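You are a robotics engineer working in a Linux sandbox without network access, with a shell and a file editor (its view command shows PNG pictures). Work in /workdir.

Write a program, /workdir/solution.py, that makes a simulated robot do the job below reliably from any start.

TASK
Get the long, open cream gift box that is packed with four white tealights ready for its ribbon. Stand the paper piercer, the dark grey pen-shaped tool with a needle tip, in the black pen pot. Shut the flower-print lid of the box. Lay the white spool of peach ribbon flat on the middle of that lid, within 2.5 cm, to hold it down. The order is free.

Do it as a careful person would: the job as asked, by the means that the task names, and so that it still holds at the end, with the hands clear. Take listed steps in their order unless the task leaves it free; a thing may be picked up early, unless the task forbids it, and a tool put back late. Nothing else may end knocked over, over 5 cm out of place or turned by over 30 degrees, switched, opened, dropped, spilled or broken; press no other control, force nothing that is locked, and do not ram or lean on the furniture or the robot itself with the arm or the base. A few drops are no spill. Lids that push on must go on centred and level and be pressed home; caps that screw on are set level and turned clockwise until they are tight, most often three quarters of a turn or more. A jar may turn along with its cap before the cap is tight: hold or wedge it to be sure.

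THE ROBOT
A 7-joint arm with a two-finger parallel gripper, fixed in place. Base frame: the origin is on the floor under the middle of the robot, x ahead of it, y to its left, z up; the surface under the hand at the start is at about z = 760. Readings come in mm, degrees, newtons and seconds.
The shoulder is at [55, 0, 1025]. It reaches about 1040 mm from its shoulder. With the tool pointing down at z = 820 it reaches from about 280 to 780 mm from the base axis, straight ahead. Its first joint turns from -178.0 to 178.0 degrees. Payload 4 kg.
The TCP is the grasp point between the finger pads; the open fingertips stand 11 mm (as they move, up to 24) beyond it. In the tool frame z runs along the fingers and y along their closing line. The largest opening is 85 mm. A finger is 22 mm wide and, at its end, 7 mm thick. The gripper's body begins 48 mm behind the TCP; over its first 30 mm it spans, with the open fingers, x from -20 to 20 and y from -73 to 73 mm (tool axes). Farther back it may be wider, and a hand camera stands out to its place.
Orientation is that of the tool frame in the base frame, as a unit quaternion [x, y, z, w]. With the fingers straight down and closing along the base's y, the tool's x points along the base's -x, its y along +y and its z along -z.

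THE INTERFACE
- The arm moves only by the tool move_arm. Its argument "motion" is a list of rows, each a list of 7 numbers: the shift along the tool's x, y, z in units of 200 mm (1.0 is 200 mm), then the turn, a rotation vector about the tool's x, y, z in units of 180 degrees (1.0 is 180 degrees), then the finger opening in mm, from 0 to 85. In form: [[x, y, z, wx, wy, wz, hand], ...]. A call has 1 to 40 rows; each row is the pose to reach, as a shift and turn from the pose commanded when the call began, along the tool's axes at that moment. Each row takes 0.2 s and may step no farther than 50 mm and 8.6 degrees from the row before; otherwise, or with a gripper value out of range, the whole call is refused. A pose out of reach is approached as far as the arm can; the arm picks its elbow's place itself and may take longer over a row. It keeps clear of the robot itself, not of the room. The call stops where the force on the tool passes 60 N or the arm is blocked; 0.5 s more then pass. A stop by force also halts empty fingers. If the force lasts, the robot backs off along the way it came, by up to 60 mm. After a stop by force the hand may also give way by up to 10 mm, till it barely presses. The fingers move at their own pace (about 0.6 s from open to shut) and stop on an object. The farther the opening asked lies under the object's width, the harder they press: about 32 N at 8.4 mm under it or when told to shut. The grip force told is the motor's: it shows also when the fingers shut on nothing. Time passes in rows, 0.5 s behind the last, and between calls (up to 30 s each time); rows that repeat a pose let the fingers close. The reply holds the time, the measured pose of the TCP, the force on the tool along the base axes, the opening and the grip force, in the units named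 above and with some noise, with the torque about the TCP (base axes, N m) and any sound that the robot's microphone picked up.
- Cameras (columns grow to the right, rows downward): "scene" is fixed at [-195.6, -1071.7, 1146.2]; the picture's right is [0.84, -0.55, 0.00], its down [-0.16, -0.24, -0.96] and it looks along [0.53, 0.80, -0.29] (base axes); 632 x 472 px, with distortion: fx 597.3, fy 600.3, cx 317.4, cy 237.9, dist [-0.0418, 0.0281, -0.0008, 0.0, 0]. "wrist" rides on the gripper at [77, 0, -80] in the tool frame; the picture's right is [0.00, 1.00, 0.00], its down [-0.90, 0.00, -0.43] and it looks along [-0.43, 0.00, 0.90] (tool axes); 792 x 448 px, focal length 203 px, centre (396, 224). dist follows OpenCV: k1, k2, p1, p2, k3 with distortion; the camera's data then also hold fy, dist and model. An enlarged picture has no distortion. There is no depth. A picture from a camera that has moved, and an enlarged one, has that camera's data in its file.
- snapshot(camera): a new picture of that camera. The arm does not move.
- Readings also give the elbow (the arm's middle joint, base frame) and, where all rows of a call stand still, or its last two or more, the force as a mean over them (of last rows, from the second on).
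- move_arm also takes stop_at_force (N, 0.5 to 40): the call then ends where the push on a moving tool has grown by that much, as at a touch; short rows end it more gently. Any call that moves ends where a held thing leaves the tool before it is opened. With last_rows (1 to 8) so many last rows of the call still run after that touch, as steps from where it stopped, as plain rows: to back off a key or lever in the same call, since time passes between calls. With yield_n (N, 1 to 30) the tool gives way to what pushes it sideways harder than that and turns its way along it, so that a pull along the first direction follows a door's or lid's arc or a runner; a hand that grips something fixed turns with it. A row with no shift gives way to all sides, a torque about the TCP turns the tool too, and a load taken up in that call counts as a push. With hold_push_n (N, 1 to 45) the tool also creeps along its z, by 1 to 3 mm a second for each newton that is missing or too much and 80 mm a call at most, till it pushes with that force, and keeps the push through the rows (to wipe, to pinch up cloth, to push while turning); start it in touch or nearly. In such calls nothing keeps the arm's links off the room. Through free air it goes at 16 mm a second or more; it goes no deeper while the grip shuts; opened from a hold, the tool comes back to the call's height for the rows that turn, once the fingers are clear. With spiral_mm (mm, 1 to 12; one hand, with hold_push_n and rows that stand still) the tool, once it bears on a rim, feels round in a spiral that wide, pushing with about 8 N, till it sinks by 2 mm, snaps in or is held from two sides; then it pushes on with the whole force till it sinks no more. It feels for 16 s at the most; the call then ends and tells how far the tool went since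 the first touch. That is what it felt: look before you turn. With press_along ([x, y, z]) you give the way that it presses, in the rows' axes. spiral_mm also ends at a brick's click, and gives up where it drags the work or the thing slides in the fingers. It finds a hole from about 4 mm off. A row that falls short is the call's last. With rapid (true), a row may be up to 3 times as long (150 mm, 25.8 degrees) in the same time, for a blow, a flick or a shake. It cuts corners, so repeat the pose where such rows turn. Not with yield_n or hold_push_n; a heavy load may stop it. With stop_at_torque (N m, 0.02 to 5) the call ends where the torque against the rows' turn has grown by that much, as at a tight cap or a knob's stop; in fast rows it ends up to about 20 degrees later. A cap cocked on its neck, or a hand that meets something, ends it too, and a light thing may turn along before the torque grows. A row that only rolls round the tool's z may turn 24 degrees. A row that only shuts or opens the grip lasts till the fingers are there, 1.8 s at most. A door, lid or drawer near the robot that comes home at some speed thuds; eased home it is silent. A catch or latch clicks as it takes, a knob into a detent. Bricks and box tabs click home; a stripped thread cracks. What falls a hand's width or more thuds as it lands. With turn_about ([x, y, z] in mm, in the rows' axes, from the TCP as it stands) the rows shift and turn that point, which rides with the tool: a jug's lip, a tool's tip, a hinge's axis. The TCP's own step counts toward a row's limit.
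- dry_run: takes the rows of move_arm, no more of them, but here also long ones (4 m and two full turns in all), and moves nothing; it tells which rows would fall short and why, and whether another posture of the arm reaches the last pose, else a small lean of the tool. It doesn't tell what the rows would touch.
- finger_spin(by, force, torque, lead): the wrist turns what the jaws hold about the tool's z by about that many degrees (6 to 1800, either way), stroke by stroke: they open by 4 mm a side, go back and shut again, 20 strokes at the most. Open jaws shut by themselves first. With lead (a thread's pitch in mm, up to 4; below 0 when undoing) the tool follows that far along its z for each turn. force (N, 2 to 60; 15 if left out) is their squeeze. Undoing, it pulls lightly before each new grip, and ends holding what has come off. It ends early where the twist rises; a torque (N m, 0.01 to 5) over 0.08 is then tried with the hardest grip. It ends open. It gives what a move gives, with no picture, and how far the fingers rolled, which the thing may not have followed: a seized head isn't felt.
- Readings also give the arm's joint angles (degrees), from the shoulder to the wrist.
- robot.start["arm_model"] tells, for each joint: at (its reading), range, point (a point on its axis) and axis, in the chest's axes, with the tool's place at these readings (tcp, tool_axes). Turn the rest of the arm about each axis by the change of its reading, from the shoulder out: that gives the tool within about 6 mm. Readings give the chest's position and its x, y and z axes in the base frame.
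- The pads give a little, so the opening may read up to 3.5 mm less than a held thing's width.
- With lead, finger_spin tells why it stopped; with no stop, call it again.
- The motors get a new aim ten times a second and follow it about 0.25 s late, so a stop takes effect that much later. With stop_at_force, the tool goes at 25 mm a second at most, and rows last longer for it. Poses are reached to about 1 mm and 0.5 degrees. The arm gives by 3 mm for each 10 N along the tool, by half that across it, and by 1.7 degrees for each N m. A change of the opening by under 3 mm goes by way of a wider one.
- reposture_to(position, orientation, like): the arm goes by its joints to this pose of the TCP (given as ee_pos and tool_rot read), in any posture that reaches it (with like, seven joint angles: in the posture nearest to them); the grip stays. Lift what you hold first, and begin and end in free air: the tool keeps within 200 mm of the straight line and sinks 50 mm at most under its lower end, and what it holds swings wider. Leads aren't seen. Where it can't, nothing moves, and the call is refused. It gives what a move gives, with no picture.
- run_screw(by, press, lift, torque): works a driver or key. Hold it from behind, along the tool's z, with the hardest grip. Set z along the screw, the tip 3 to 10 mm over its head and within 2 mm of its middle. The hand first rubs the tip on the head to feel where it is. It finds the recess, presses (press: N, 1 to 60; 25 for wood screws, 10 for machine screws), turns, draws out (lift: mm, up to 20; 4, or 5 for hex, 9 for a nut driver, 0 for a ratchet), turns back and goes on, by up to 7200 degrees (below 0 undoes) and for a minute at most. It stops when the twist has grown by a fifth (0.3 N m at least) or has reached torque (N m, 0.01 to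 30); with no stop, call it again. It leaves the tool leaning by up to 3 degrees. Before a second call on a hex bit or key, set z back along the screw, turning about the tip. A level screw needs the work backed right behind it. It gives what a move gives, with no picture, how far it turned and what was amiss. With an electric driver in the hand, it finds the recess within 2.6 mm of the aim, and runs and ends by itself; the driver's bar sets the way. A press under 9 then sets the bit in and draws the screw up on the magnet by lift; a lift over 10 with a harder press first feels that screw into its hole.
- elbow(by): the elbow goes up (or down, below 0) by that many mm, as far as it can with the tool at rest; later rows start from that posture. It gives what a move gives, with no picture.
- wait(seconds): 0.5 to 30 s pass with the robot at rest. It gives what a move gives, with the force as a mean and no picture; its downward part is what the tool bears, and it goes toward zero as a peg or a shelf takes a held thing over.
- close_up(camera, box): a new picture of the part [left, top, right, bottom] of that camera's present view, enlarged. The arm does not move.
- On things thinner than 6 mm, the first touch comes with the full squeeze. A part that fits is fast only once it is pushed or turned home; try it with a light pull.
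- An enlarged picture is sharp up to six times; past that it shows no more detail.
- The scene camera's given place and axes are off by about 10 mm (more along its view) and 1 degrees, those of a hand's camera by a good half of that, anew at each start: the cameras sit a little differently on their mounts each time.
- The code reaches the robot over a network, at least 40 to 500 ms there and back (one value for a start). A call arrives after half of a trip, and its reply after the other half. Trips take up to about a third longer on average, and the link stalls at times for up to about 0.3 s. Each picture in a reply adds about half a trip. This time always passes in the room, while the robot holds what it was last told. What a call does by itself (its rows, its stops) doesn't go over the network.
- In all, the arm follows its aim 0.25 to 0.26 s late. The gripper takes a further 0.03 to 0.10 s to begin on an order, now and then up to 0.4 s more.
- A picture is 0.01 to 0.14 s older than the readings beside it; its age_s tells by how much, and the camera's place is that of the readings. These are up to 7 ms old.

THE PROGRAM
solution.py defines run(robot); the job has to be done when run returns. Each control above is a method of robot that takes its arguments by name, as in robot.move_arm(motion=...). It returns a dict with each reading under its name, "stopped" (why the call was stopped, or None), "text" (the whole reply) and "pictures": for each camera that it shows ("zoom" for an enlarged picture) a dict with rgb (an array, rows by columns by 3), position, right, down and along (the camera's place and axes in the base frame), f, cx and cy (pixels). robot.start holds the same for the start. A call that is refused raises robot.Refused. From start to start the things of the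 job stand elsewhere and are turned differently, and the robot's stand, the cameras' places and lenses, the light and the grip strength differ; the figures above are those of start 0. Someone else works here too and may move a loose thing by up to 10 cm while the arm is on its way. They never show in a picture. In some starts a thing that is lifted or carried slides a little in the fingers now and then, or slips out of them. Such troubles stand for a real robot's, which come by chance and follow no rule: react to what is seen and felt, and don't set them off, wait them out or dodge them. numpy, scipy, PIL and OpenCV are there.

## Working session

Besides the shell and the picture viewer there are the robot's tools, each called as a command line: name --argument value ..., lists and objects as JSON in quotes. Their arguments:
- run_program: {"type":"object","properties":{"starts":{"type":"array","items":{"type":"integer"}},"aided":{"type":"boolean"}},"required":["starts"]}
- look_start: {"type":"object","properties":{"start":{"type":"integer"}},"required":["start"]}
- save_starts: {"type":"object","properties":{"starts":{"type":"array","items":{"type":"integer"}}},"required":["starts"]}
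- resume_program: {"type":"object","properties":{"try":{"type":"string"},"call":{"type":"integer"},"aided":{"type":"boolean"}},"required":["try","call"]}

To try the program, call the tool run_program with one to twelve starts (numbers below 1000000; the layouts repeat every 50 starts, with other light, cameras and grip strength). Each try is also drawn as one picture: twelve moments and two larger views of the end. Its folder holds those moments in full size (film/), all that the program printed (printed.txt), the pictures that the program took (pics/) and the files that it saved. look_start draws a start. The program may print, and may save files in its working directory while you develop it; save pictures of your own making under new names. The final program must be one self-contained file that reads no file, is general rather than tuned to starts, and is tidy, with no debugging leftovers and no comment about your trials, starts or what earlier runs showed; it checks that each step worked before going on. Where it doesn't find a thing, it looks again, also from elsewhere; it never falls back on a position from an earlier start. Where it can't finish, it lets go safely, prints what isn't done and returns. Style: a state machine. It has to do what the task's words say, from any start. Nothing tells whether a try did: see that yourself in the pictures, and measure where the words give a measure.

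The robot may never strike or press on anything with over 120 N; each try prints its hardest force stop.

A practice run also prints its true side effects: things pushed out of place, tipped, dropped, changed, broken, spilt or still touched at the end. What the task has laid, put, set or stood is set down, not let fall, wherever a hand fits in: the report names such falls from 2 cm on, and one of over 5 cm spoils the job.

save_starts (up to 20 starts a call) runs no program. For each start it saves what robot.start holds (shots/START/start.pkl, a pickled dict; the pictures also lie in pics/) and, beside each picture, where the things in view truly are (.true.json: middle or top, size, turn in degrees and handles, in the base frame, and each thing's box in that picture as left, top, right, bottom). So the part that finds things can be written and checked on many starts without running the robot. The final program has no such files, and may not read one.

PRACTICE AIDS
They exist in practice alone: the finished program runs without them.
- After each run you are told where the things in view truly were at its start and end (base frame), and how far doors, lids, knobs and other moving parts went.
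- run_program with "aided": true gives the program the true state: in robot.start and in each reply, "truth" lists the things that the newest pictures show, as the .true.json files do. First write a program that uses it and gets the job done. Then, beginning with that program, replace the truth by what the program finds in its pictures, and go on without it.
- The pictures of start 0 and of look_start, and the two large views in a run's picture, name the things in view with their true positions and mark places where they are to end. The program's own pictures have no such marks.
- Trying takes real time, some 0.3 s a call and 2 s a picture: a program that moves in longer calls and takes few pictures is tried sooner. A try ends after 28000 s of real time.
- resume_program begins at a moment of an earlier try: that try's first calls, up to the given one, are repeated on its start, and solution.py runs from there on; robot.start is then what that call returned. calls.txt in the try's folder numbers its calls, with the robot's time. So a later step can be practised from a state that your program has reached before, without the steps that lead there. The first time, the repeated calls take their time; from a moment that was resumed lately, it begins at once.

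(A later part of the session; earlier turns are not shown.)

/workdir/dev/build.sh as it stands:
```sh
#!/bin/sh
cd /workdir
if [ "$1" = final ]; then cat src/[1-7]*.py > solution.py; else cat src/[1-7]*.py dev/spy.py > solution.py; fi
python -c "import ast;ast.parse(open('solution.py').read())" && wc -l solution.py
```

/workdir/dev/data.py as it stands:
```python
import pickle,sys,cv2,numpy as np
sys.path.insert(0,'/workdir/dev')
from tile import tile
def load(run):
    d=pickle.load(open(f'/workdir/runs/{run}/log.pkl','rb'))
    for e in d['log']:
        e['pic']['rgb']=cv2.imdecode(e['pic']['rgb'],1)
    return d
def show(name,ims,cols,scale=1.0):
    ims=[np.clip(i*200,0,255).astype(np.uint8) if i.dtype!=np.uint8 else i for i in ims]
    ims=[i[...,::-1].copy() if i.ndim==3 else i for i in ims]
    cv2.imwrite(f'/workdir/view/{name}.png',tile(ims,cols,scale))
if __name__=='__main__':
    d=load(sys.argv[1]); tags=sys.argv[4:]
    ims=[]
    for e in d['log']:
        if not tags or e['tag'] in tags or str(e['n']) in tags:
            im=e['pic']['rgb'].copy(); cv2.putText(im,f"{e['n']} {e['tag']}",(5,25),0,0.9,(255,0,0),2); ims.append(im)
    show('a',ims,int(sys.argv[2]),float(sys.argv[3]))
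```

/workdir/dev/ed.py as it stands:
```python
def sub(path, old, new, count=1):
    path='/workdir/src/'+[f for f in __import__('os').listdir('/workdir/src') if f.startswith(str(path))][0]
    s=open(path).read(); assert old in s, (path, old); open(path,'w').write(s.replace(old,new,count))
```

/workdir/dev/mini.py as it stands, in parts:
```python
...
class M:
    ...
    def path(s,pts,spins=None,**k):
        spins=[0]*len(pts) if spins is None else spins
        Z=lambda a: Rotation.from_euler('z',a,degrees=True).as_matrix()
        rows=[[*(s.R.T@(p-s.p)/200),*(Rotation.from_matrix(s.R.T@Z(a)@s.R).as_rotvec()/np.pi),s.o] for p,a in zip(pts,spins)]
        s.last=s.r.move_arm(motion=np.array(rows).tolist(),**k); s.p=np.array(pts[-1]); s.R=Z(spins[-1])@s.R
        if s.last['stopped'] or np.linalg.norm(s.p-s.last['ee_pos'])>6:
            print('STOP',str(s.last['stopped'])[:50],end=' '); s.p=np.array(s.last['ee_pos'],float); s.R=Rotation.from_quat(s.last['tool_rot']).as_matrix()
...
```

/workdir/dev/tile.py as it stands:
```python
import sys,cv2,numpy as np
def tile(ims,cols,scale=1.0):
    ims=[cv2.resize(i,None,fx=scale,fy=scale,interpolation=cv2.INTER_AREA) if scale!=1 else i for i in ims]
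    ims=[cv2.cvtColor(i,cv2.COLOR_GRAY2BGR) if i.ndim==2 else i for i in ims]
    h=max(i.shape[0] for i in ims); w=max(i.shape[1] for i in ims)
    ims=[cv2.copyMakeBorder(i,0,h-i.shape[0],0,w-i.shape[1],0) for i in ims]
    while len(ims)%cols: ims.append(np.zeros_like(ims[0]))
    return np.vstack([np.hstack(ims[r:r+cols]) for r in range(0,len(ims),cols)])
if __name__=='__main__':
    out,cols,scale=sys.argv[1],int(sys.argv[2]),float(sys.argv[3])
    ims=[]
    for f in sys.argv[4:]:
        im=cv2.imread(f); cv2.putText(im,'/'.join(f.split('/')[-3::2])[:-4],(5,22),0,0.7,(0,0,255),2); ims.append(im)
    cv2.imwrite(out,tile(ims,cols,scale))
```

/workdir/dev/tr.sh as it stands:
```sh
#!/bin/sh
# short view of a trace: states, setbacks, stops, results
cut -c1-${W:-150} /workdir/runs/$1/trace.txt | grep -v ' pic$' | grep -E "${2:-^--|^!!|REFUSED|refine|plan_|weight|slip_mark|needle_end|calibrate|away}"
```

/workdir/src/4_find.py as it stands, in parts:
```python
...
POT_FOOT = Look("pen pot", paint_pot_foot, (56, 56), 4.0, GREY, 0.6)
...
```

run_program --starts '[52,53,54,55,56,57,58,59,60,63]'

```text
start 52: the program ran to its end; ended at 583 s after 261 calls; force stops 0; side effects: none; picture: runs/045_start52/film.png
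truly, at the start (base frame, mm): paper piercer middle [782.0, -266.0, 770.0], turned -64.0 degrees; pen pot top [497.0, -639.0, 764.0], turned 78.0 degrees; flowered gift box lid middle [717.0, -207.0, 806.0], turned to 110.0 degrees (shut 0.0, open 135.0); peach ribbon spool middle [884.0, -129.0, 771.0], turned 180.0 degrees; chipboard tag middle [665.0, 100.0, 761.0], turned -82.0 degrees; tealight middle [680.0, -156.0, 773.0], turned -90.0 degrees; flowered gift box middle [691.0, -212.0, 774.0], turned -79.0 degrees; chipboard tag middle [740.0, 110.0, 761.0], turned -96.0 degrees; tealight middle [702.0, -268.0, 773.0], turned 111.0 degrees
truly, at the end (base frame, mm): paper piercer middle [478.0, -634.0, 827.0], turned -178.0 degrees; pen pot top [497.0, -639.0, 764.0], turned 78.0 degrees; flowered gift box lid middle [689.0, -212.0, 784.0], turned to -0.0 degrees (shut 0.0, open 135.0); peach ribbon spool middle [691.0, -214.0, 791.0], turned 170.0 degrees; ribbon middle [691.0, -212.0, 791.0], its own corners [[711.0, -185.0, 796.0], [711.0, -185.0, 787.0], [665.0, -187.0, 787.0], [665.0, -187.0, 796.0]], 14% lying open; flowered gift box middle [691.0, -212.0, 774.0], turned -79.0 degrees; grid pad middle [770.0, -298.0, 762.0], turned -90.0 degrees
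truly, parts that move: flowered gift box lid turns from 0 (shut) to 135 (open) degrees: 110 at the start, -0 to 110 on the way, -0 at the end; green gift box lid turns from 0 (shut) to 135 (open) degrees: -0 at the start, -0 to -0 on the way, -0 at the end; press crank turns from 0 (shut) to 360 (open) degrees: -0 at the start, -0 to -0 on the way, -0 at the end; punch lever turns from 0 (shut) to 20 (open) degrees: -0 at the start, -0 to -0 on the way, -0 at the end
While surveying the table: the pen pot was not found.
The box is ready for its ribbon.

start 53: the program ran to its end; ended at 280 s after 135 calls; force stops 0; side effects: none; picture: runs/045_start53/film.png
truly, at the start (base frame, mm): paper piercer middle [732.0, -166.0, 770.0], turned -64.0 degrees; pen pot top [489.0, -527.0, 764.0], turned -74.0 degrees; flowered gift box lid middle [667.0, -107.0, 806.0], turned to 110.0 degrees (shut 0.0, open 135.0); peach ribbon spool middle [770.0, -60.0, 771.0], turned -90.0 degrees; tealight middle [638.0, -93.0, 773.0], turned -23.0 degrees; tealight middle [645.0, -131.0, 773.0], turned 44.0 degrees; flowered gift box middle [641.0, -112.0, 774.0], turned -79.0 degrees; tealight middle [630.0, -56.0, 773.0], turned -90.0 degrees; tealight middle [652.0, -168.0, 773.0], turned 111.0 degrees; bone folder middle [679.0, -307.0, 768.0], turned -148.0 degrees; grid pad middle [720.0, -198.0, 762.0], turned -90.0 degrees; pencil middle [458.0, -520.0, 849.0], turned -12.0 degrees; pen middle [509.0, -507.0, 835.0], turned -138.0 degrees; marker pen middle [486.0, -511.0, 831.0], turned 33.0 degrees; pencil middle [520.0, -535.0, 849.0], turned 167.0 degrees; ribbon middle [768.0, -61.0, 771.0], its own corners [[739.0, -46.0, 776.0], [739.0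, -46.0, 767.0], [749.0, -91.0, 767.0], [748.0, -91.0, 776.0]], 14% lying open
truly, at the end (base frame, mm): paper piercer middle [483.0, -551.0, 829.0], turned -118.0 degrees; pen pot top [489.0, -527.0, 764.0], turned -74.0 degrees; flowered gift box lid middle [639.0, -112.0, 784.0], turned to -0.0 degrees (shut 0.0, open 135.0); peach ribbon spool middle [641.0, -112.0, 791.0], turned 0.0 degrees; ribbon middle [641.0, -114.0, 791.0], its own corners [[626.0, -143.0, 796.0], [626.0, -143.0, 787.0], [671.0, -133.0, 787.0], [671.0, -133.0, 796.0]], 13% lying open; flowered gift box middle [641.0, -112.0, 774.0], turned -79.0 degrees; grid pad middle [720.0, -198.0, 762.0], turned -90.0 degrees; bone folder middle [679.0, -307.0, 768.0], turned -148.0 degrees; chipboard tag middle [615.0, 200.0, 761.0], turned -82.0 degrees; finished gift middle [796.0, -242.0, 782.0], turned -132.0 degrees; bead pot lid middle [810.0, 57.0, 784.0], turned -90.0 degrees
truly, parts that move: flowered gift box lid turns from 0 (shut) to 135 (open) degrees: 110 at the start, -0 to 110 on the way, -0 at the end; green gift box lid turns from 0 (shut) to 135 (open) degrees: -0 at the start, -0 to -0 on the way, -0 at the end
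The box is ready for its ribbon.

start 54: the program ran to its end; ended at 387 s after 171 calls; force stops 0; side effects: none; picture: runs/045_start54/film.png
truly, at the start (base frame, mm): paper piercer middle [365.0, -600.0, 770.0], turned -109.0 degrees; pen pot top [202.0, -361.0, 764.0], turned -80.0 degrees; flowered gift box lid middle [361.0, -512.0, 806.0], turned to 110.0 degrees (shut 0.0, open 135.0); peach ribbon spool middle [467.0, -551.0, 771.0], turned -135.0 degrees; chipboard tag middle [541.0, -258.0, 761.0], turned -127.0 degrees; score board middle [710.0, -138.0, 767.0], turned -135.0 degrees; chipboard tag middle [601.0, -304.0, 761.0], turned -141.0 degrees; pen middle [224.0, -344.0, 835.0], turned -144.0 degrees; pencil middle [232.0, -372.0, 849.0], turned 161.0 degrees; marker pen middle [201.0, -345.0, 831.0], turned 27.0 degrees; pencil middle [171.0, -351.0, 849.0], turned -18.0 degrees; pen middle [206.0, -389.0, 835.0], turned 102.0 degrees; pen pot middle [202.0, -361.0, 809.0], turned -80.0 degrees; chipboard tag middle [640.0, -371.0, 761.0], turned -123.0 degrees; pen middle [180.0, -381.0, 835.0], turned 40.0 degrees
truly, at the end (base frame, mm): paper piercer middle [189.0, -374.0, 830.0], turned -123.0 degrees; pen pot top [202.0, -361.0, 764.0], turned -80.0 degrees; flowered gift box lid middle [337.0, -496.0, 784.0], turned to -0.0 degrees (shut 0.0, open 135.0); peach ribbon spool middle [339.0, -497.0, 791.0], turned 166.0 degrees; pencil middle [232.0, -372.0, 849.0], turned 161.0 degrees; pen middle [206.0, -389.0, 835.0], turned 102.0 degrees; pencil middle [171.0, -351.0, 849.0], turned -18.0 degrees; pen middle [224.0, -344.0, 835.0], turned -144.0 degrees; pen middle [181.0, -381.0, 834.0], turned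 42.0 degrees; marker pen middle [201.0, -345.0, 831.0], turned 27.0 degrees; pen pot middle [202.0, -361.0, 809.0], turned -80.0 degrees; ribbon middle [339.0, -495.0, 791.0], its own corners [[360.0, -470.0, 796.0], [360.0, -470.0, 787.0], [314.0, -469.0, 787.0], [315.0, -469.0, 796.0]], 14% lying open; flowered gift box middle [339.0, -497.0, 774.0], turned -124.0 degrees; grid pad middle [334.0, -614.0, 762.0], turned -135.0 degrees; bone folder middle [228.0, -661.0, 768.0], turned 167.0 degrees; finished gift middle [357.0, -699.0, 782.0], turned -177.0 degrees
truly, parts that move: flowered gift box lid turns from 0 (shut) to 135 (open) degrees: 110 at the start, -0 to 110 on the way, -0 at the end; green gift box lid turns from 0 (shut) to 135 (open) degrees: -0 at the start, -0 to -0 on the way, -0 at the end
While standing the piercer in the pot: what was held slipped out.
The box is ready for its ribbon.

start 55: the program ran to its end; ended at 307 s after 137 calls; force stops 0; side effects: none; picture: runs/045_start55/film.png
truly, at the start (base frame, mm): paper piercer middle [362.0, -594.0, 772.0], turned -108.0 degrees; pen pot top [128.0, -496.0, 764.0], turned 135.0 degrees; flowered gift box lid middle [356.0, -507.0, 807.0], turned to 112.9 degrees (shut 0.0, open 135.0); peach ribbon spool middle [551.0, -630.0, 766.0], turned 139.0 degrees; pencil middle [97.0, -504.0, 849.0], turned 16.0 degrees; pen middle [109.0, -475.0, 835.0], turned -43.0 degrees; pen middle [135.0, -468.0, 835.0], turned -105.0 degrees; pen middle [120.0, -523.0, 835.0], turned 71.0 degrees; pencil middle [159.0, -487.0, 849.0], turned -163.0 degrees; marker pen middle [138.0, -509.0, 831.0], turned -119.0 degrees; pen pot middle [128.0, -496.0, 809.0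], turned 135.0 degrees; bone folder middle [226.0, -659.0, 769.0], turned 168.0 degrees; tealight middle [303.0, -540.0, 774.0], turned 67.0 degrees; tealight middle [324.0, -509.0, 774.0], turned 0.0 degrees; flowered gift box middle [333.0, -492.0, 775.0], turned -123.0 degrees; tealight middle [345.0, -477.0, 774.0], turned -67.0 degrees
truly, at the end (base frame, mm): paper piercer middle [105.0, -490.0, 829.0], turned 179.0 degrees; pen pot top [128.0, -496.0, 764.0], turned 135.0 degrees; flowered gift box lid middle [332.0, -473.0, 784.0], turned to -0.0 degrees (shut 0.0, open 135.0); peach ribbon spool middle [332.0, -476.0, 791.0], turned 25.0 degrees; pencil middle [159.0, -487.0, 849.0], turned -163.0 degrees; pen middle [135.0, -468.0, 835.0], turned -105.0 degrees; ribbon middle [335.0, -468.0, 801.0], its own corners [[332.0, -511.0, 796.0], [333.0, -510.0, 787.0], [374.0, -473.0, 797.0], [375.0, -473.0, 806.0]], 33% lying open; pen middle [109.0, -475.0, 835.0], turned -43.0 degrees; marker pen middle [138.0, -509.0, 831.0], turned -119.0 degrees; pencil middle [97.0, -504.0, 849.0], turned 16.0 degrees; pen middle [120.0, -523.0, 835.0], turned 70.0 degrees; flowered gift box middle [334.0, -474.0, 774.0], turned -120.0 degrees; pen pot middle [128.0, -496.0, 809.0], turned 135.0 degrees; grid pad middle [338.0, -590.0, 762.0], turned -130.0 degrees; bone folder middle [238.0, -647.0, 768.0], turned 172.0 degrees; finished gift middle [369.0, -672.0, 782.0], turned -171.0 degrees
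truly, parts that move: flowered gift box lid turns from 0 (shut) to 135 (open) degrees: 112.9 at the start, -0 to 112.9 on the way, -0 at the end; green gift box lid turns from 0 (shut) to 135 (open) degrees: -0 at the start, -0 to -0 on the way, -0 at the end; blue gift box lid turns from 0 (shut) to 135 (open) degrees: 30.6 at the start, 30.6 to 30.6 on the way, 30.6 at the end
The box is ready for its ribbon.

start 56: the program ran to its end; ended at 305 s after 135 calls; force stops 0; side effects: none; picture: runs/045_start56/film.png
truly, at the start (base frame, mm): paper piercer middle [330.0, -635.0, 770.0], turned -109.0 degrees; pen pot top [120.0, -371.0, 764.0], turned -140.0 degrees; flowered gift box lid middle [325.0, -547.0, 806.0], turned to 110.0 degrees (shut 0.0, open 135.0); peach ribbon spool middle [453.0, -579.0, 771.0], turned -45.0 degrees; pencil middle [114.0, -340.0, 849.0], turned -78.0 degrees; pencil middle [125.0, -403.0, 849.0], turned 101.0 degrees; pen middle [92.0, -362.0, 835.0], turned -20.0 degrees; pen middle [97.0, -389.0, 835.0], turned 42.0 degrees; pen middle [146.0, -382.0, 835.0], turned 156.0 degrees; marker pen middle [134.0, -362.0, 831.0], turned -34.0 degrees; pen pot middle [120.0, -371.0, 809.0], turned -140.0 degrees; tealight middle [293.0, -548.0, 773.0], turned -1.0 degrees; tealight middle [271.0, -579.0, 773.0], turned 66.0 degrees
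truly, at the end (base frame, mm): paper piercer middle [105.0, -352.0, 829.0], turned 108.0 degrees; pen pot top [120.0, -371.0, 764.0], turned -140.0 degrees; flowered gift box lid middle [302.0, -531.0, 784.0], turned to -0.0 degrees (shut 0.0, open 135.0); peach ribbon spool middle [306.0, -532.0, 791.0], turned -15.0 degrees; pencil middle [125.0, -403.0, 849.0], turned 101.0 degrees; pen middle [146.0, -382.0, 835.0], turned 156.0 degrees; pencil middle [114.0, -340.0, 849.0], turned -78.0 degrees; marker pen middle [134.0, -362.0, 831.0], turned -34.0 degrees; pen middle [97.0, -389.0, 835.0], turned 42.0 degrees; pen middle [92.0, -362.0, 835.0], turned -23.0 degrees; pen pot middle [120.0, -371.0, 809.0], turned -140.0 degrees; ribbon middle [305.0, -535.0, 791.0], its own corners [[284.0, -559.0, 796.0], [284.0, -559.0, 787.0], [330.0, -561.0, 787.0], [330.0, -561.0, 796.0]], 13% lying open; flowered gift box middle [304.0, -532.0, 774.0], turned -124.0 degrees; grid pad middle [298.0, -649.0, 762.0], turned -135.0 degrees; bone folder middle [193.0, -697.0, 768.0], turned 167.0 degrees; chipboard tag middle [506.0, -293.0, 761.0], turned -127.0 degrees
truly, parts that move: flowered gift box lid turns from 0 (shut) to 135 (open) degrees: 110 at the start, -0 to 110 on the way, -0 at the end; green gift box lid turns from 0 (shut) to 135 (open) degrees: -0 at the start, -0 to -0 on the way, -0 at the end
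The box is ready for its ribbon.

start 57: the program ran to its end; ended at 350 s after 155 calls; force stops 0; side effects: none; picture: runs/045_start57/film.png
truly, at the start (base frame, mm): paper piercer middle [365.0, -670.0, 771.0], turned -109.0 degrees; pen pot top [55.0, -529.0, 764.0], turned 38.0 degrees; flowered gift box lid middle [361.0, -583.0, 807.0], turned to 110.0 degrees (shut 0.0, open 135.0); peach ribbon spool middle [450.0, -441.0, 767.0], turned 143.0 degrees; pencil middle [51.0, -497.0, 849.0], turned -81.0 degrees; pen middle [78.0, -512.0, 835.0], turned -140.0 degrees; pen middle [82.0, -539.0, 835.0], turned 158.0 degrees; pencil middle [60.0, -560.0, 849.0], turned 100.0 degrees; pen middle [29.0, -518.0, 835.0], turned -26.0 degrees; marker pen middle [41.0, -537.0, 831.0], turned 144.0 degrees; pen pot middle [55.0, -529.0, 809.0], turned 38.0 degrees; tealight middle [371.0, -521.0, 774.0], turned -135.0 degrees; tealight middle [350.0, -552.0, 774.0], turned -68.0 degrees; flowered gift box middle [339.0, -568.0, 775.0], turned -124.0 degrees; tealight middle [328.0, -583.0, 774.0], turned -1.0 degrees; tealight middle [307.0, -615.0, 774.0], turned 66.0 degrees
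truly, at the end (base frame, mm): paper piercer middle [77.0, -525.0, 828.0], turned 35.0 degrees; pen pot top [55.0, -529.0, 764.0], turned 38.0 degrees; flowered gift box lid middle [318.0, -566.0, 784.0], turned to -0.0 degrees (shut 0.0, open 135.0); peach ribbon spool middle [321.0, -565.0, 791.0], turned -16.0 degrees; pencil middle [51.0, -497.0, 849.0], turned -82.0 degrees; pen middle [78.0, -512.0, 835.0], turned -138.0 degrees; pen middle [82.0, -538.0, 834.0], turned 161.0 degrees; pencil middle [60.0, -560.0, 849.0], turned 100.0 degrees; pen middle [29.0, -518.0, 835.0], turned -26.0 degrees; marker pen middle [41.0, -537.0, 831.0], turned 145.0 degrees; ribbon middle [321.0, -566.0, 796.0], its own corners [[300.0, -591.0, 796.0], [301.0, -592.0, 787.0], [348.0, -597.0, 794.0], [342.0, -595.0, 801.0]], 25% lying open; pen pot middle [55.0, -529.0, 809.0], turned 38.0 degrees; flowered gift box middle [320.0, -568.0, 774.0], turned -122.0 degrees; grid pad middle [320.0, -684.0, 762.0], turned -132.0 degrees; bone folder middle [217.0, -736.0, 768.0], turned 169.0 degrees
truly, parts that move: flowered gift box lid turns from 0 (shut) to 135 (open) degrees: 110 at the start, -0 to 110 on the way, -0 at the end; green gift box lid turns from 0 (shut) to 135 (open) degrees: -0 at the start, -0 to -0 on the way, -0 at the end; punch lever turns from 0 (shut) to 20 (open) degrees: -0 at the start, -0 to -0 on the way, -0 at the end
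While standing the piercer in the pot: what was held slipped out.
The box is ready for its ribbon.

start 58: the program ran to its end; ended at 290 s after 135 calls; force stops 0; side effects: none; picture: runs/045_start58/film.png
truly, at the start (base frame, mm): paper piercer middle [682.0, -166.0, 770.0], turned -64.0 degrees; pen pot top [340.0, -432.0, 764.0], turned 17.0 degrees; flowered gift box lid middle [617.0, -107.0, 806.0], turned to 110.0 degrees (shut 0.0, open 135.0); peach ribbon spool middle [780.0, -46.0, 771.0], turned 10.0 degrees; pencil middle [347.0, -401.0, 849.0], turned -102.0 degrees; pen middle [320.0, -412.0, 835.0], turned -47.0 degrees; pen middle [367.0, -425.0, 835.0], turned -161.0 degrees; marker pen middle [323.0, -435.0, 831.0], turned 123.0 degrees; pencil middle [333.0, -463.0, 849.0], turned 79.0 degrees; pen middle [362.0, -451.0, 835.0], turned 137.0 degrees; pen pot middle [340.0, -432.0, 809.0], turned 17.0 degrees; bone folder middle [629.0, -307.0, 768.0], turned -148.0 degrees; tealight middle [602.0, -168.0, 773.0], turned 111.0 degrees; tealight middle [595.0, -131.0, 773.0], turned 44.0 degrees; flowered gift box middle [591.0, -112.0, 774.0], turned -79.0 degrees; tealight middle [588.0, -93.0, 773.0], turned -23.0 degrees
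truly, at the end (base frame, mm): paper piercer middle [358.0, -416.0, 829.0], turned 44.0 degrees; pen pot top [340.0, -432.0, 764.0], turned 17.0 degrees; flowered gift box lid middle [589.0, -113.0, 784.0], turned to -0.0 degrees (shut 0.0, open 135.0); peach ribbon spool middle [592.0, -112.0, 791.0], turned 31.0 degrees; ribbon middle [593.0, -113.0, 791.0], its own corners [[596.0, -146.0, 796.0], [596.0, -146.0, 787.0], [629.0, -114.0, 787.0], [629.0, -115.0, 796.0]], 14% lying open; flowered gift box middle [591.0, -112.0, 774.0], turned -79.0 degrees; grid pad middle [670.0, -198.0, 762.0], turned -90.0 degrees; bone folder middle [629.0, -307.0, 768.0], turned -148.0 degrees; pencil middle [347.0, -401.0, 849.0], turned -102.0 degrees; finished gift middle [746.0, -242.0, 782.0], turned -132.0 degrees; pen middle [367.0, -425.0, 835.0], turned -161.0 degrees; bead pot lid middle [760.0, 57.0, 784.0], turned -90.0 degrees; pen middle [320.0, -412.0, 835.0], turned -47.0 degrees; bead pot middle [763.0, 57.0, 773.0], turned -90.0 degrees; chipboard tag middle [565.0, 200.0, 761.0], turned -82.0 degrees; pen middle [362.0, -451.0, 835.0], turned 137.0 degrees
truly, parts that move: flowered gift box lid turns from 0 (shut) to 135 (open) degrees: 110 at the start, -0 to 110 on the way, -0 at the end; green gift box lid turns from 0 (shut) to 135 (open) degrees: -0 at the start, -0 to -0 on the way, -0 at the end
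The box is ready for its ribbon.

start 59: the program ran to its end; ended at 423 s after 162 calls; force stops 0; side effects: none; picture: runs/045_start59/film.png
truly, at the start (base frame, mm): paper piercer middle [730.0, -265.0, 771.0], turned -63.0 degrees; pen pot top [463.0, -578.0, 764.0], turned -168.0 degrees; flowered gift box lid middle [665.0, -207.0, 806.0], turned to 110.7 degrees (shut 0.0, open 135.0); peach ribbon spool middle [892.0, -187.0, 766.0], turned 2.0 degrees; tealight middle [628.0, -156.0, 773.0], turned -90.0 degrees; tealight middle [636.0, -193.0, 773.0], turned -23.0 degrees; flowered gift box middle [639.0, -212.0, 775.0], turned -79.0 degrees; tealight middle [643.0, -230.0, 773.0], turned 44.0 degrees; tealight middle [650.0, -268.0, 773.0], turned 111.0 degrees; grid pad middle [719.0, -298.0, 763.0], turned -90.0 degrees; bone folder middle [678.0, -406.0, 768.0], turned -148.0 degrees; chipboard tag middle [615.0, 100.0, 761.0], turned -82.0 degrees; pencil middle [472.0, -548.0, 849.0], turned -106.0 degrees; bead pot lid middle [810.0, -43.0, 784.0], turned -90.0 degrees; finished gift middle [795.0, -342.0, 782.0], turned -131.0 degrees; bead pot middle [813.0, -43.0, 773.0], turned -90.0 degrees
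truly, at the end (base frame, mm): paper piercer middle [469.0, -589.0, 829.0], turned -22.0 degrees; pen pot top [463.0, -578.0, 764.0], turned -168.0 degrees; flowered gift box lid middle [629.0, -203.0, 784.0], turned to -0.0 degrees (shut 0.0, open 135.0); peach ribbon spool middle [633.0, -203.0, 791.0], turned 53.0 degrees; ribbon middle [635.0, -205.0, 795.0], its own corners [[650.0, -233.0, 796.0], [650.0, -233.0, 787.0], [666.0, -194.0, 789.0], [672.0, -194.0, 797.0]], 19% lying open; flowered gift box middle [631.0, -203.0, 774.0], turned -77.0 degrees; grid pad middle [713.0, -285.0, 762.0], turned -87.0 degrees; bone folder middle [677.0, -395.0, 768.0], turned -146.0 degrees; pencil middle [472.0, -548.0, 849.0], turned -106.0 degrees; chipboard tag middle [615.0, 100.0, 761.0], turned -82.0 degrees; pen middle [443.0, -557.0, 835.0], turned -48.0 degrees
truly, parts that move: flowered gift box lid turns from 0 (shut) to 135 (open) degrees: 110.7 at the start, -0 to 110.7 on the way, -0 at the end; green gift box lid turns from 0 (shut) to 135 (open) degrees: -0 at the start, -0 to -0 on the way, -0 at the end; blue gift box lid turns from 0 (shut) to 135 (open) degrees: 30.6 at the start, 30.6 to 30.6 on the way, 30.6 at the end
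While standing the piercer in the pot: the piercer has slid in the fingers.
The box is ready for its ribbon.

start 60: the program ran to its end; ended at 467 s after 204 calls; force stops 0; side effects: none; picture: runs/045_start60/film.png
truly, at the start (base frame, mm): paper piercer middle [365.0, -670.0, 770.0], turned -109.0 degrees; pen pot top [110.0, -576.0, 764.0], turned -70.0 degrees; flowered gift box lid middle [361.0, -583.0, 806.0], turned to 110.0 degrees (shut 0.0, open 135.0); peach ribbon spool middle [477.0, -697.0, 771.0], turned -131.0 degrees; pencil middle [79.0, -570.0, 849.0], turned -8.0 degrees; pen middle [129.0, -555.0, 835.0], turned -134.0 degrees; pencil middle [142.0, -581.0, 849.0], turned 171.0 degrees; marker pen middle [107.0, -559.0, 831.0], turned 36.0 degrees; pen middle [93.0, -598.0, 835.0], turned 50.0 degrees; pen middle [119.0, -602.0, 835.0], turned 112.0 degrees; pen pot middle [110.0, -576.0, 809.0], turned -70.0 degrees; tealight middle [328.0, -583.0, 773.0], turned -1.0 degrees; tealight middle [307.0, -615.0, 773.0], turned 66.0 degrees; tealight middle [350.0, -552.0, 773.0], turned -68.0 degrees; flowered gift box middle [339.0, -568.0, 774.0], turned -124.0 degrees; tealight middle [371.0, -521.0, 773.0], turned -135.0 degrees
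truly, at the end (base frame, mm): paper piercer middle [129.0, -591.0, 829.0], turned -29.0 degrees; pen pot top [110.0, -576.0, 764.0], turned -70.0 degrees; flowered gift box lid middle [337.0, -566.0, 784.0], turned to -0.0 degrees (shut 0.0, open 135.0); peach ribbon spool middle [339.0, -569.0, 791.0], turned -162.0 degrees; pencil middle [142.0, -581.0, 849.0], turned 171.0 degrees; pen middle [129.0, -555.0, 835.0], turned -134.0 degrees; marker pen middle [107.0, -559.0, 831.0], turned 36.0 degrees; pencil middle [79.0, -570.0, 849.0], turned -8.0 degrees; pen middle [120.0, -602.0, 835.0], turned 117.0 degrees; pen middle [93.0, -598.0, 835.0], turned 50.0 degrees; ribbon middle [338.0, -567.0, 791.0], its own corners [[343.0, -535.0, 796.0], [343.0, -535.0, 787.0], [304.0, -559.0, 787.0], [304.0, -558.0, 796.0]], 13% lying open; pen pot middle [110.0, -576.0, 809.0], turned -70.0 degrees; flowered gift box middle [339.0, -568.0, 774.0], turned -124.0 degrees; grid pad middle [334.0, -684.0, 762.0], turned -135.0 degrees; bone folder middle [228.0, -732.0, 768.0], turned 167.0 degrees; chipboard tag middle [541.0, -329.0, 761.0], turned -127.0 degrees
truly, parts that move: flowered gift box lid turns from 0 (shut) to 135 (open) degrees: 110 at the start, -0 to 110 on the way, -0 at the end; green gift box lid turns from 0 (shut) to 135 (open) degrees: -0 at the start, -0 to -0 on the way, -0 at the end
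While standing the piercer in the pot: what was held slipped out.
While standing the piercer in the pot: what was held slipped out.
While standing the piercer in the pot: what was held slipped out.
The box is ready for its ribbon.

start 63: the program ran to its end; ended at 302 s after 136 calls; force stops 0; side effects: none; picture: runs/045_start63/film.png
truly, at the start (base frame, mm): paper piercer middle [365.0, -600.0, 772.0], turned -109.0 degrees; pen pot top [214.0, -444.0, 764.0], turned -13.0 degrees; flowered gift box lid middle [360.0, -512.0, 808.0], turned to 110.0 degrees (shut 0.0, open 135.0); peach ribbon spool middle [515.0, -438.0, 767.0], turned 54.0 degrees; pencil middle [192.0, -468.0, 849.0], turned 49.0 degrees; pen middle [206.0, -417.0, 835.0], turned -77.0 degrees; pencil middle [235.0, -420.0, 849.0], turned -132.0 degrees; marker pen middle [198.0, -438.0, 831.0], turned 94.0 degrees; pen middle [223.0, -471.0, 835.0], turned 107.0 degrees; pen middle [241.0, -451.0, 835.0], turned 169.0 degrees; pen pot middle [214.0, -444.0, 809.0], turned -13.0 degrees; tealight middle [307.0, -544.0, 775.0], turned 66.0 degrees; tealight middle [328.0, -513.0, 775.0], turned -1.0 degrees; bone folder middle [228.0, -661.0, 768.0], turned 167.0 degrees; flowered gift box middle [339.0, -497.0, 776.0], turned -124.0 degrees; tealight middle [349.0, -481.0, 775.0], turned -68.0 degrees
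truly, at the end (base frame, mm): paper piercer middle [217.0, -444.0, 819.0], turned 30.0 degrees; pen pot top [214.0, -444.0, 764.0], turned -13.0 degrees; flowered gift box lid middle [336.0, -497.0, 784.0], turned to -0.0 degrees (shut 0.0, open 135.0); peach ribbon spool middle [336.0, -500.0, 792.0], turned 41.0 degrees; pencil middle [235.0, -420.0, 849.0], turned -132.0 degrees; pen middle [241.0, -451.0, 835.0], turned 170.0 degrees; pen middle [206.0, -417.0, 835.0], turned -77.0 degrees; pencil middle [192.0, -468.0, 850.0], turned 48.0 degrees; pen middle [223.0, -471.0, 835.0], turned 107.0 degrees; marker pen middle [197.0, -438.0, 831.0], turned 93.0 degrees; pen pot middle [214.0, -444.0, 809.0], turned -13.0 degrees; ribbon middle [337.0, -503.0, 794.0], its own corners [[346.0, -533.0, 796.0], [347.0, -532.0, 787.0], [359.0, -516.0, 765.0], [363.0, -514.0, 773.0]], 28% lying open; flowered gift box middle [338.0, -499.0, 774.0], turned -124.0 degrees; grid pad middle [333.0, -615.0, 762.0], turned -135.0 degrees; chipboard tag middle [541.0, -258.0, 761.0], turned -127.0 degrees; bead pot lid middle [578.0, -496.0, 784.0], turned -135.0 degrees
truly, parts that move: flowered gift box lid turns from 0 (shut) to 135 (open) degrees: 110 at the start, -0 to 110 on the way, -0 at the end; green gift box lid turns from 0 (shut) to 135 (open) degrees: -0 at the start, -0 to -0 on the way, -0 at the end
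The box is ready for its ribbon.
```

```bash
cd /workdir; W=170 sh dev/tr.sh 045_start52 '^--|^!!|pen pot' | head -40; sed -n '/-- measure_pot/,/-- find_piercer/p;/-- stand_piercer/,/-- check_pot/p' runs/045_start63/trace.txt | grep -E 'plan_ins|stop|F ' | cut -c1-200 | tail -8
```

```text
-- survey 
      search [<pen pot/pot_foot [492.0, -637.2, 763.0] h0.0 L0.70> <pen pot/pot_foot [1082.0, 67.8, 763.0] h0.0 L0.55> <pen pot/pot_foot [797.0, -479.7, 763.0] h0.0 L0.51
      search [<pen pot/pot_rim [493.0, -636.2, 763.0] h0.0 L0.33> <pen pot/pot_rim [459.0, -596.2, 763.0] h0.0 L0.07> <pen pot/pot_rim [535.0, -680.2, 763.0] h0.0 L0.05>]
      refine <pen pot/pot_rim [496.7, -638.6, 753.6] h0.0 L0.27> 0.0s
      refine <pen pot/pot_rim [451.7, -593.6, 775.8] h0.0 L-0.02> 0.0s
      refine <pen pot/pot_rim [552.2, -690.5, 718.5] h0.0 L-0.02> 0.1s
      search [<pen pot/pot_rim [754.0, -444.7, 763.0] h0.0 L0.14> <pen pot/pot_rim [818.0, -454.7, 763.0] h0.0 L0.03> <pen pot/pot_rim [830.0, -520.7, 763.0] h0.0 L0.02>]
      refine <pen pot/pot_rim [750.1, -443.3, 766.4] h0.0 L0.02> 0.0s
      refine <pen pot/pot_rim [818.7, -455.3, 759.7] h0.0 L0.01> 0.1s
      refine <pen pot/pot_rim [831.4, -523.9, 758.4] h0.0 L0.01> 0.1s
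      search [<pen pot/pot_rim [667.0, 98.8, 763.0] h0.0 L0.10> <pen pot/pot_rim [621.0, 88.8, 763.0] h0.0 L0.05> <pen pot/pot_rim [643.0, 140.8, 763.0] h0.0 L0.04>] 0.0s
      refine <pen pot/pot_rim [667.6, 99.8, 763.4] h0.0 L0.11> 0.0s
      refine <pen pot/pot_rim [646.0, 98.9, 680.3] h0.0 L0.15> 0.1s
      refine <pen pot/pot_rim [646.2, 142.8, 759.2] h0.0 L0.00> 0.0s
      search [<pen pot/pot_foot [492.4, -635.8, 763.0] h0.0 L0.77> <pen pot/pot_foot [847.4, -473.3, 763.0] h0.0 L0.50> <pen pot/pot_foot [702.4, 504.2, 763.0] h0.0 L0.46
      search [<pen pot/pot_rim [493.4, -634.8, 763.0] h0.0 L0.33> <pen pot/pot_rim [535.4, -674.8, 763.0] h0.0 L0.06> <pen pot/pot_rim [461.4, -592.8, 763.0] h0.0 L0.05>]
      refine <pen pot/pot_rim [496.6, -638.5, 753.5] h0.0 L0.24> 0.1s
      refine <pen pot/pot_rim [536.9, -664.1, 757.9] h0.0 L-0.01> 0.1s
      refine <pen pot/pot_rim [458.1, -592.0, 769.6] h0.0 L-0.02> 0.1s
      search [<pen pot/pot_rim [878.4, -514.3, 763.0] h0.0 L0.04> <pen pot/pot_rim [804.4, -452.3, 763.0] h0.0 L0.03> <pen pot/pot_rim [850.4, -436.3, 763.0] h0.0 L0.03>]
      refine <pen pot/pot_rim [874.6, -528.1, 750.6] h0.0 L0.02> 0.1s
      refine <pen pot/pot_rim [797.8, -446.9, 769.0] h0.0 L0.00> 0.1s
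      refine <pen pot/pot_rim [853.2, -436.4, 758.1] h0.0 L-0.03> 0.1s
      search [<pen pot/pot_rim [665.4, 475.2, 763.0] h0.0 L0.10> <pen pot/pot_rim [745.4, 529.2, 763.0] h0.0 L0.03> <pen pot/pot_rim [713.4, 471.2, 763.0] h0.0 L0.02>] 0.
      refine <pen pot/pot_rim [668.2, 473.2, 748.3] h0.0 L0.11> 0.0s
      refine <pen pot/pot_rim [766.4, 557.6, 740.8] h0.0 L0.02> 0.1s
      refine <pen pot/pot_rim [680.0, 473.7, 747.6] h0.0 L0.06> 0.1s
!! SETBACK the pen pot was not found
-- recover 
-- survey 
      search [<pen pot/pot_foot [494.7, -639.7, 763.0] h0.0 L0.75> <pen pot/pot_foot [1092.2, 75.3, 763.0] h0.0 L0.55> <pen pot/pot_foot [804.7, -482.2, 763.0] h0.0 L0.52
      search [<pen pot/pot_rim [686.2, 461.3, 763.0] h0.0 L0.12> <pen pot/pot_rim [688.2, 413.3, 763.0] h0.0 L0.07> <pen pot/pot_rim [746.2, 423.3, 763.0] h0.0 L0.00>] 0.
      refine <pen pot/pot_rim [685.4, 465.2, 753.7] h0.0 L0.03> 0.0s
      refine <pen pot/pot_rim [688.7, 413.2, 760.5] h0.0 L0.05> 0.0s
      refine <pen pot/pot_rim [737.1, 425.3, 773.5] h0.0 L-0.00> 0.0s
      search [<pen pot/pot_rim [681.2, -168.2, 763.0] h0.0 L0.09> <pen pot/pot_rim [719.2, -198.2, 763.0] h0.0 L0.06> <pen pot/pot_rim [639.2, -200.2, 763.0] h0.0 L0.05>]
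      refine <pen pot/pot_rim [678.1, -172.2, 741.4] h0.0 L0.11> 0.0s
      refine <pen pot/pot_rim [719.4, -201.5, 752.6] h0.0 L0.08> 0.0s
      refine <pen pot/pot_rim [642.0, -200.4, 753.2] h0.0 L0.03> 0.0s
      search [<pen pot/pot_rim [766.7, -421.2, 763.0] h0.0 L0.10> <pen pot/pot_rim [786.7, -341.2, 763.0] h0.0 L0.06> <pen pot/pot_rim [830.7, -397.2, 763.0] h0.0 L0.05>]
53 move 29 t 119.0 [252.3, -323.8, 1008.9] F [0.0, -0.6, -0.1] w 85.0 [-59, 7, 9, 107, -11, 61, -119] 
55 move 10 t 121.7 [162.0, -310.2, 999.5] F [0.2, -0.1, -0.2] w 85.0 [-66, 7, 11, 109, -6, 66, -66] 
57 move 8 t 124.0 [93.0, -362.7, 999.4] F [0.6, 0.6, -0.2] w 85.0 [-80, 13, 8, 101, -4, 70, -20] 
      plan_insertions [<tilt 60 needle [218.0, -445.0, 801.0] lean 6 head 180 room 7.0> <tilt 60 needle [224.0, -445.0, 805.0] lean 3 head 190 room 7.0> <tilt 60 needle [221.0, -439.0, 805.0] lean 6 h
92 move 34 t 211.1 [214.4, -445.0, 942.6] F [0.3, -0.6, -0.3] w 10.5 [-100, 28, -20, 98, -18, 54, -88] 
93 move 10 t 213.6 [215.2, -444.5, 928.7] F [-0.2, -0.2, -0.9] w 10.5 [-102, 30, -22, 99, -17, 52, -87] 
95 move 3 t 215.1 [215.2, -444.7, 927.6] F [-0.2, 0.0, 0.1] w 15.2 [-102, 30, -22, 99, -17, 52, -87] 
96 move 13 t 218.3 [214.8, -444.2, 1018.6] F [0.2, -0.2, -0.5] w 15.2 [-101, 23, -20, 90, -18, 66, -91] 
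```

```bash
cd /workdir; python dev/data.py 045_start63 3 0.55 check_pot stand_piercer
```

```text
(no output)
```

View /workdir/view/a.png

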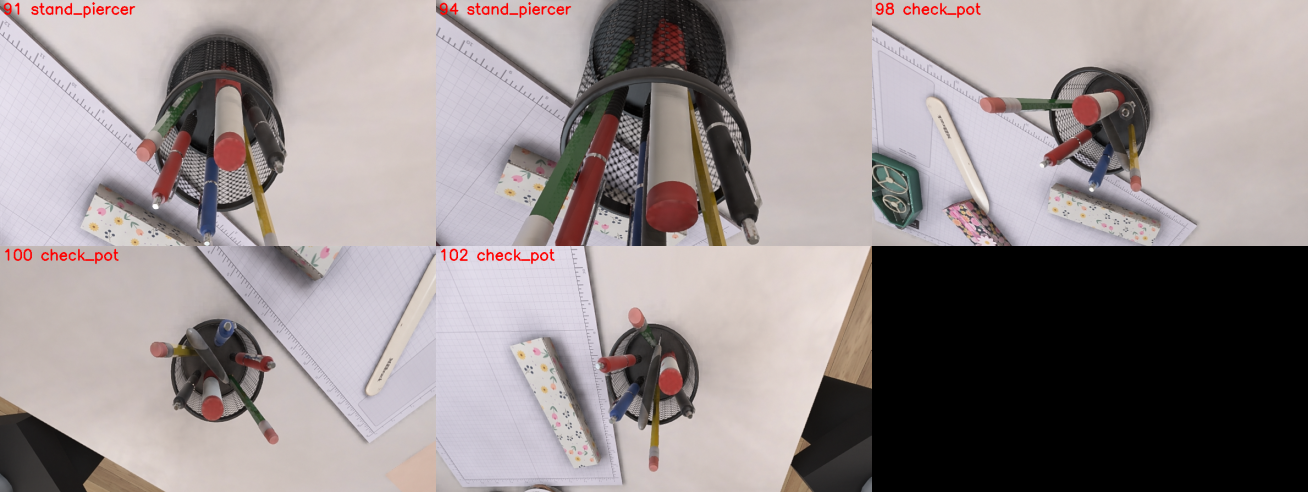

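```bash
cd /workdir; ls runs/045_start63; head -c 600 runs/045_start63/printed.txt; for r in runs/03[3-7]* runs/04[015]*; do echo -n "${r#runs/}: "; grep 'refine <pen pot' $r/trace.txt | sed 's/.*L\(-*[0-9.]*\)>.*/\1/' | awk '$1>0.12{printf "%s ",$1}' | cut -c1-110; echo; done | grep -v '^$'
```

```text
calls.txt
film
film.png
log.pkl
pics
printed.txt
solution.py
trace.txt
The box is ready for its ribbon.
033_start13: 0.61 0.64 0.50 
033_start5: 0.61 0.60 0.48 0.54 0.47 0.59 
033_start7: 0.71 0.65 0.45 0.59 0.47 0.65 
033_start9: 0.66 0.67 0.48 0.55 0.47 0.61 
034_start13: 
035_start13: 0.22 0.25 0.14 0.55 0.56 0.41 
036_start13: 0.61 0.63 0.49 0.54 0.44 0.62 
036_start17: 0.52 0.59 0.35 0.60 0.43 0.53 
036_start18: 0.55 0.62 0.44 0.57 0.34 0.59 
036_start19: 0.60 0.55 0.41 0.52 0.45 0.50 
036_start21: 0.62 0.61 0.49 0.56 0.51 0.61 
036_start22: 0.53 0.54 0.46 0.60 0.45 0.60 
037_start13: 0.57 0.65 0.49 0.53 0.45 0.63 
037_start18: 0.57 0.61 0.44 0.57 0.39 0.61 
037_start21: 0.62 0.61 0.49 0.55 0.52 0.59 
037_start24: 0.55 0.54 0.49 0.58 0.45 0.52 
037_start25: 0.63 0.59 0.42 0.54 0.40 0.57 
037_start26: 0.58 0.58 0.35 0.55 0.42 0.56 
040_start13: 0.56 0.64 0.50 0.56 0.45 0.63 
040_start25: 0.52 0.65 0.50 
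040_start26: 0.62 0.64 0.45 0.56 0.46 0.60 
040_start28: 0.65 0.62 0.20 0.57 0.44 0.62 
041_start1: 0.66 0.66 0.45 0.57 0.51 0.64 
041_start22: 0.61 0.54 0.46 0.60 0.49 0.61 
041_start25: 0.50 0.64 0.51 0.52 0.48 0.60 
041_start28: 0.63 0.61 0.32 0.53 0.45 0.60 
045_start52: 0.27 0.15 0.24 0.14 0.55 0.55 0.13 0.49 0.52 0.40 0.53 
045_start53: 0.63 0.55 0.47 0.60 0.46 0.55 
045_start54: 0.53 0.62 0.47 0.57 0.54 0.60 
045_start55: 0.61 0.59 0.43 0.54 0.48 0.57 
045_start56: 0.54 0.60 0.42 0.59 0.39 0.58 
045_start57: 0.63 0.67 0.46 0.59 0.54 0.66 
045_start58: 0.31 0.64 0.44 0.55 0.42 0.61 
045_start59: 0.65 0.69 0.48 0.55 0.48 0.68 
045_start60: 0.64 0.65 0.48 0.50 0.43 0.63 
045_start63: 0.64 0.59 0.43 0.54 0.43 0.63 
```

```bash
cd /workdir; grep -n -m8 -B7 'search \[<pen pot/pot_rim \[49' runs/045_start52/trace.txt | grep pic | head -3; python dev/data.py 045_start52 3 0.55 $(grep -m1 -B7 'search \[<pen pot/pot_rim \[49' runs/045_start52/trace.txt | grep pic | cut -d' ' -f1)
```

```text
30-21 pic
32-23 pic
34-25 pic
```

View /workdir/view/a.png

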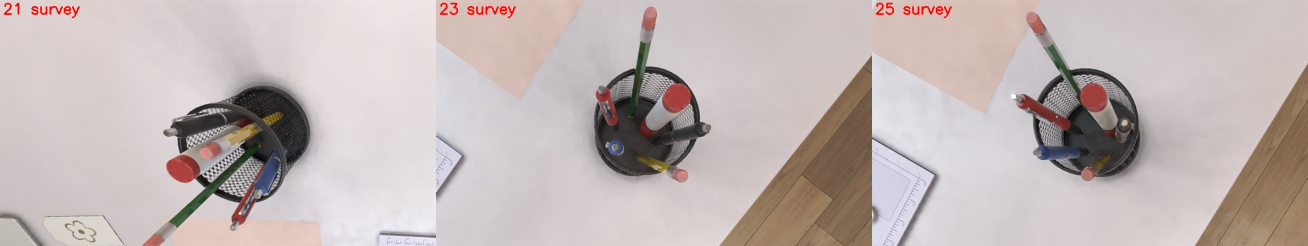

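```bash
cd /workdir; cat > /tmp/i1.py <<'E'
import re,glob,numpy as np
for f in sorted(glob.glob('/workdir/runs/0[34]*/trace.txt')):
    s=open(f).read()
    m=list(re.finditer(r'refine <pen pot/pot_rim \[([-\d.]+), ([-\d.]+),[^\n]*\n\s+plan_insertions \[<tilt (\d+) needle \[([-\d.]+), ([-\d.]+), ([-\d.]+)\] lean (\d+) head ([-\d]+) room ([\d.]+)',s))
    if m:
        px,py,t,x,y,z,l,h,room=map(float,m[-1].groups()); d=np.array([x-px,y-py]); u=-np.array([np.cos(np.radians(h)),np.sin(np.radians(h))])
        print(f.split('/')[-2].replace('_start','/'),'t%d lean%d gap%d rim%.0f side%.0f room%.1f'%(t,l,z-764,d@u,u[0]*d[1]-u[1]*d[0],room),end=' | ')
E
python /tmp/i1.py
```

```text
033/13 t60 lean6 gap31 rim-6 side2 room8.2 | 033/5 t60 lean6 gap27 rim-7 side-1 room6.9 | 033/7 t60 lean6 gap35 rim-6 side6 room7.5 | 033/9 t60 lean3 gap27 rim8 side7 room7.1 | 035/13 t60 lean3 gap31 rim-12 side0 room7.0 | 036/13 t60 lean6 gap31 rim-6 side4 room7.3 | 036/17 t60 lean10 gap27 rim-2 side1 room7.2 | 036/18 t60 lean10 gap27 rim0 side-0 room7.3 | 036/19 t60 lean3 gap27 rim-10 side3 room6.9 | 036/21 t60 lean3 gap35 rim-11 side3 room7.0 | 036/22 t50 lean3 gap35 rim-10 side4 room7.4 | 037/13 t60 lean6 gap37 rim-7 side-2 room7.2 | 037/18 t60 lean6 gap41 rim-9 side2 room7.8 | 037/21 t50 lean6 gap41 rim-8 side5 room7.0 | 037/24 t60 lean6 gap41 rim-12 side-0 room7.1 | 037/25 t60 lean6 gap37 rim-12 side-0 room7.9 | 037/26 t60 lean3 gap37 rim-12 side0 room7.0 | 040/13 t60 lean6 gap37 rim9 side1 room7.0 | 040/25 t60 lean3 gap41 rim11 side4 room7.3 | 040/26 t50 lean6 gap41 rim12 side-4 room7.1 | 040/28 t60 lean6 gap41 rim11 side1 room7.3 | 041/1 t60 lean3 gap41 rim11 side2 room7.7 | 041/22 t60 lean3 gap41 rim10 side-4 room7.4 | 041/25 t60 lean3 gap41 rim11 side4 room6.8 | 041/28 t60 lean6 gap33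 rim6 side-1 room7.4 | 042/25 t60 lean3 gap37 rim11 side-1 room7.0 | 043/25 t50 lean6 gap41 rim12 side-0 room7.4 | 044/25 t60 lean6 gap37 rim6 side1 room7.2 | 045/52 t50 lean0 gap41 rim-7 side2 room6.6 | 045/53 t50 lean3 gap41 rim12 side3 room7.3 | 045/54 t60 lean3 gap41 rim9 side-5 room7.3 | 045/55 t60 lean6 gap37 rim6 side-1 room7.0 | 045/56 t60 lean6 gap41 rim10 side-3 room7.1 | 045/57 t60 lean6 gap37 rim6 side-6 room7.1 | 045/58 t60 lean6 gap41 rim8 side1 room7.2 | 045/59 t60 lean3 gap37 rim-8 side-8 room7.5 | 045/60 t60 lean3 gap41 rim11 side1 room6.6 | 045/63 t60 lean6 gap37 rim6 side-0 room7.0 | 
```

```bash
cd /workdir; cat > /tmp/e6.py <<'E'
import sys; sys.path.insert(0,'/workdir/dev')
from ed import sub
sub(4,"GREY, 0.27, POT_FOOT)","GREY, 0.2, POT_FOOT)")
sub(5,"product(range(-12, 13, 3), range(-12, 13, 3), gaps)\n                      if np.hypot(x, y) <= 12]","product(range(-15, 16, 3), range(-15, 16, 3), gaps)\n                      if np.hypot(x, y) <= 15]")
sub(5,"0.03 * toward_rim","0.06 * toward_rim")
E
python /tmp/e6.py; sh dev/build.sh
```

```text
1815 solution.py
```

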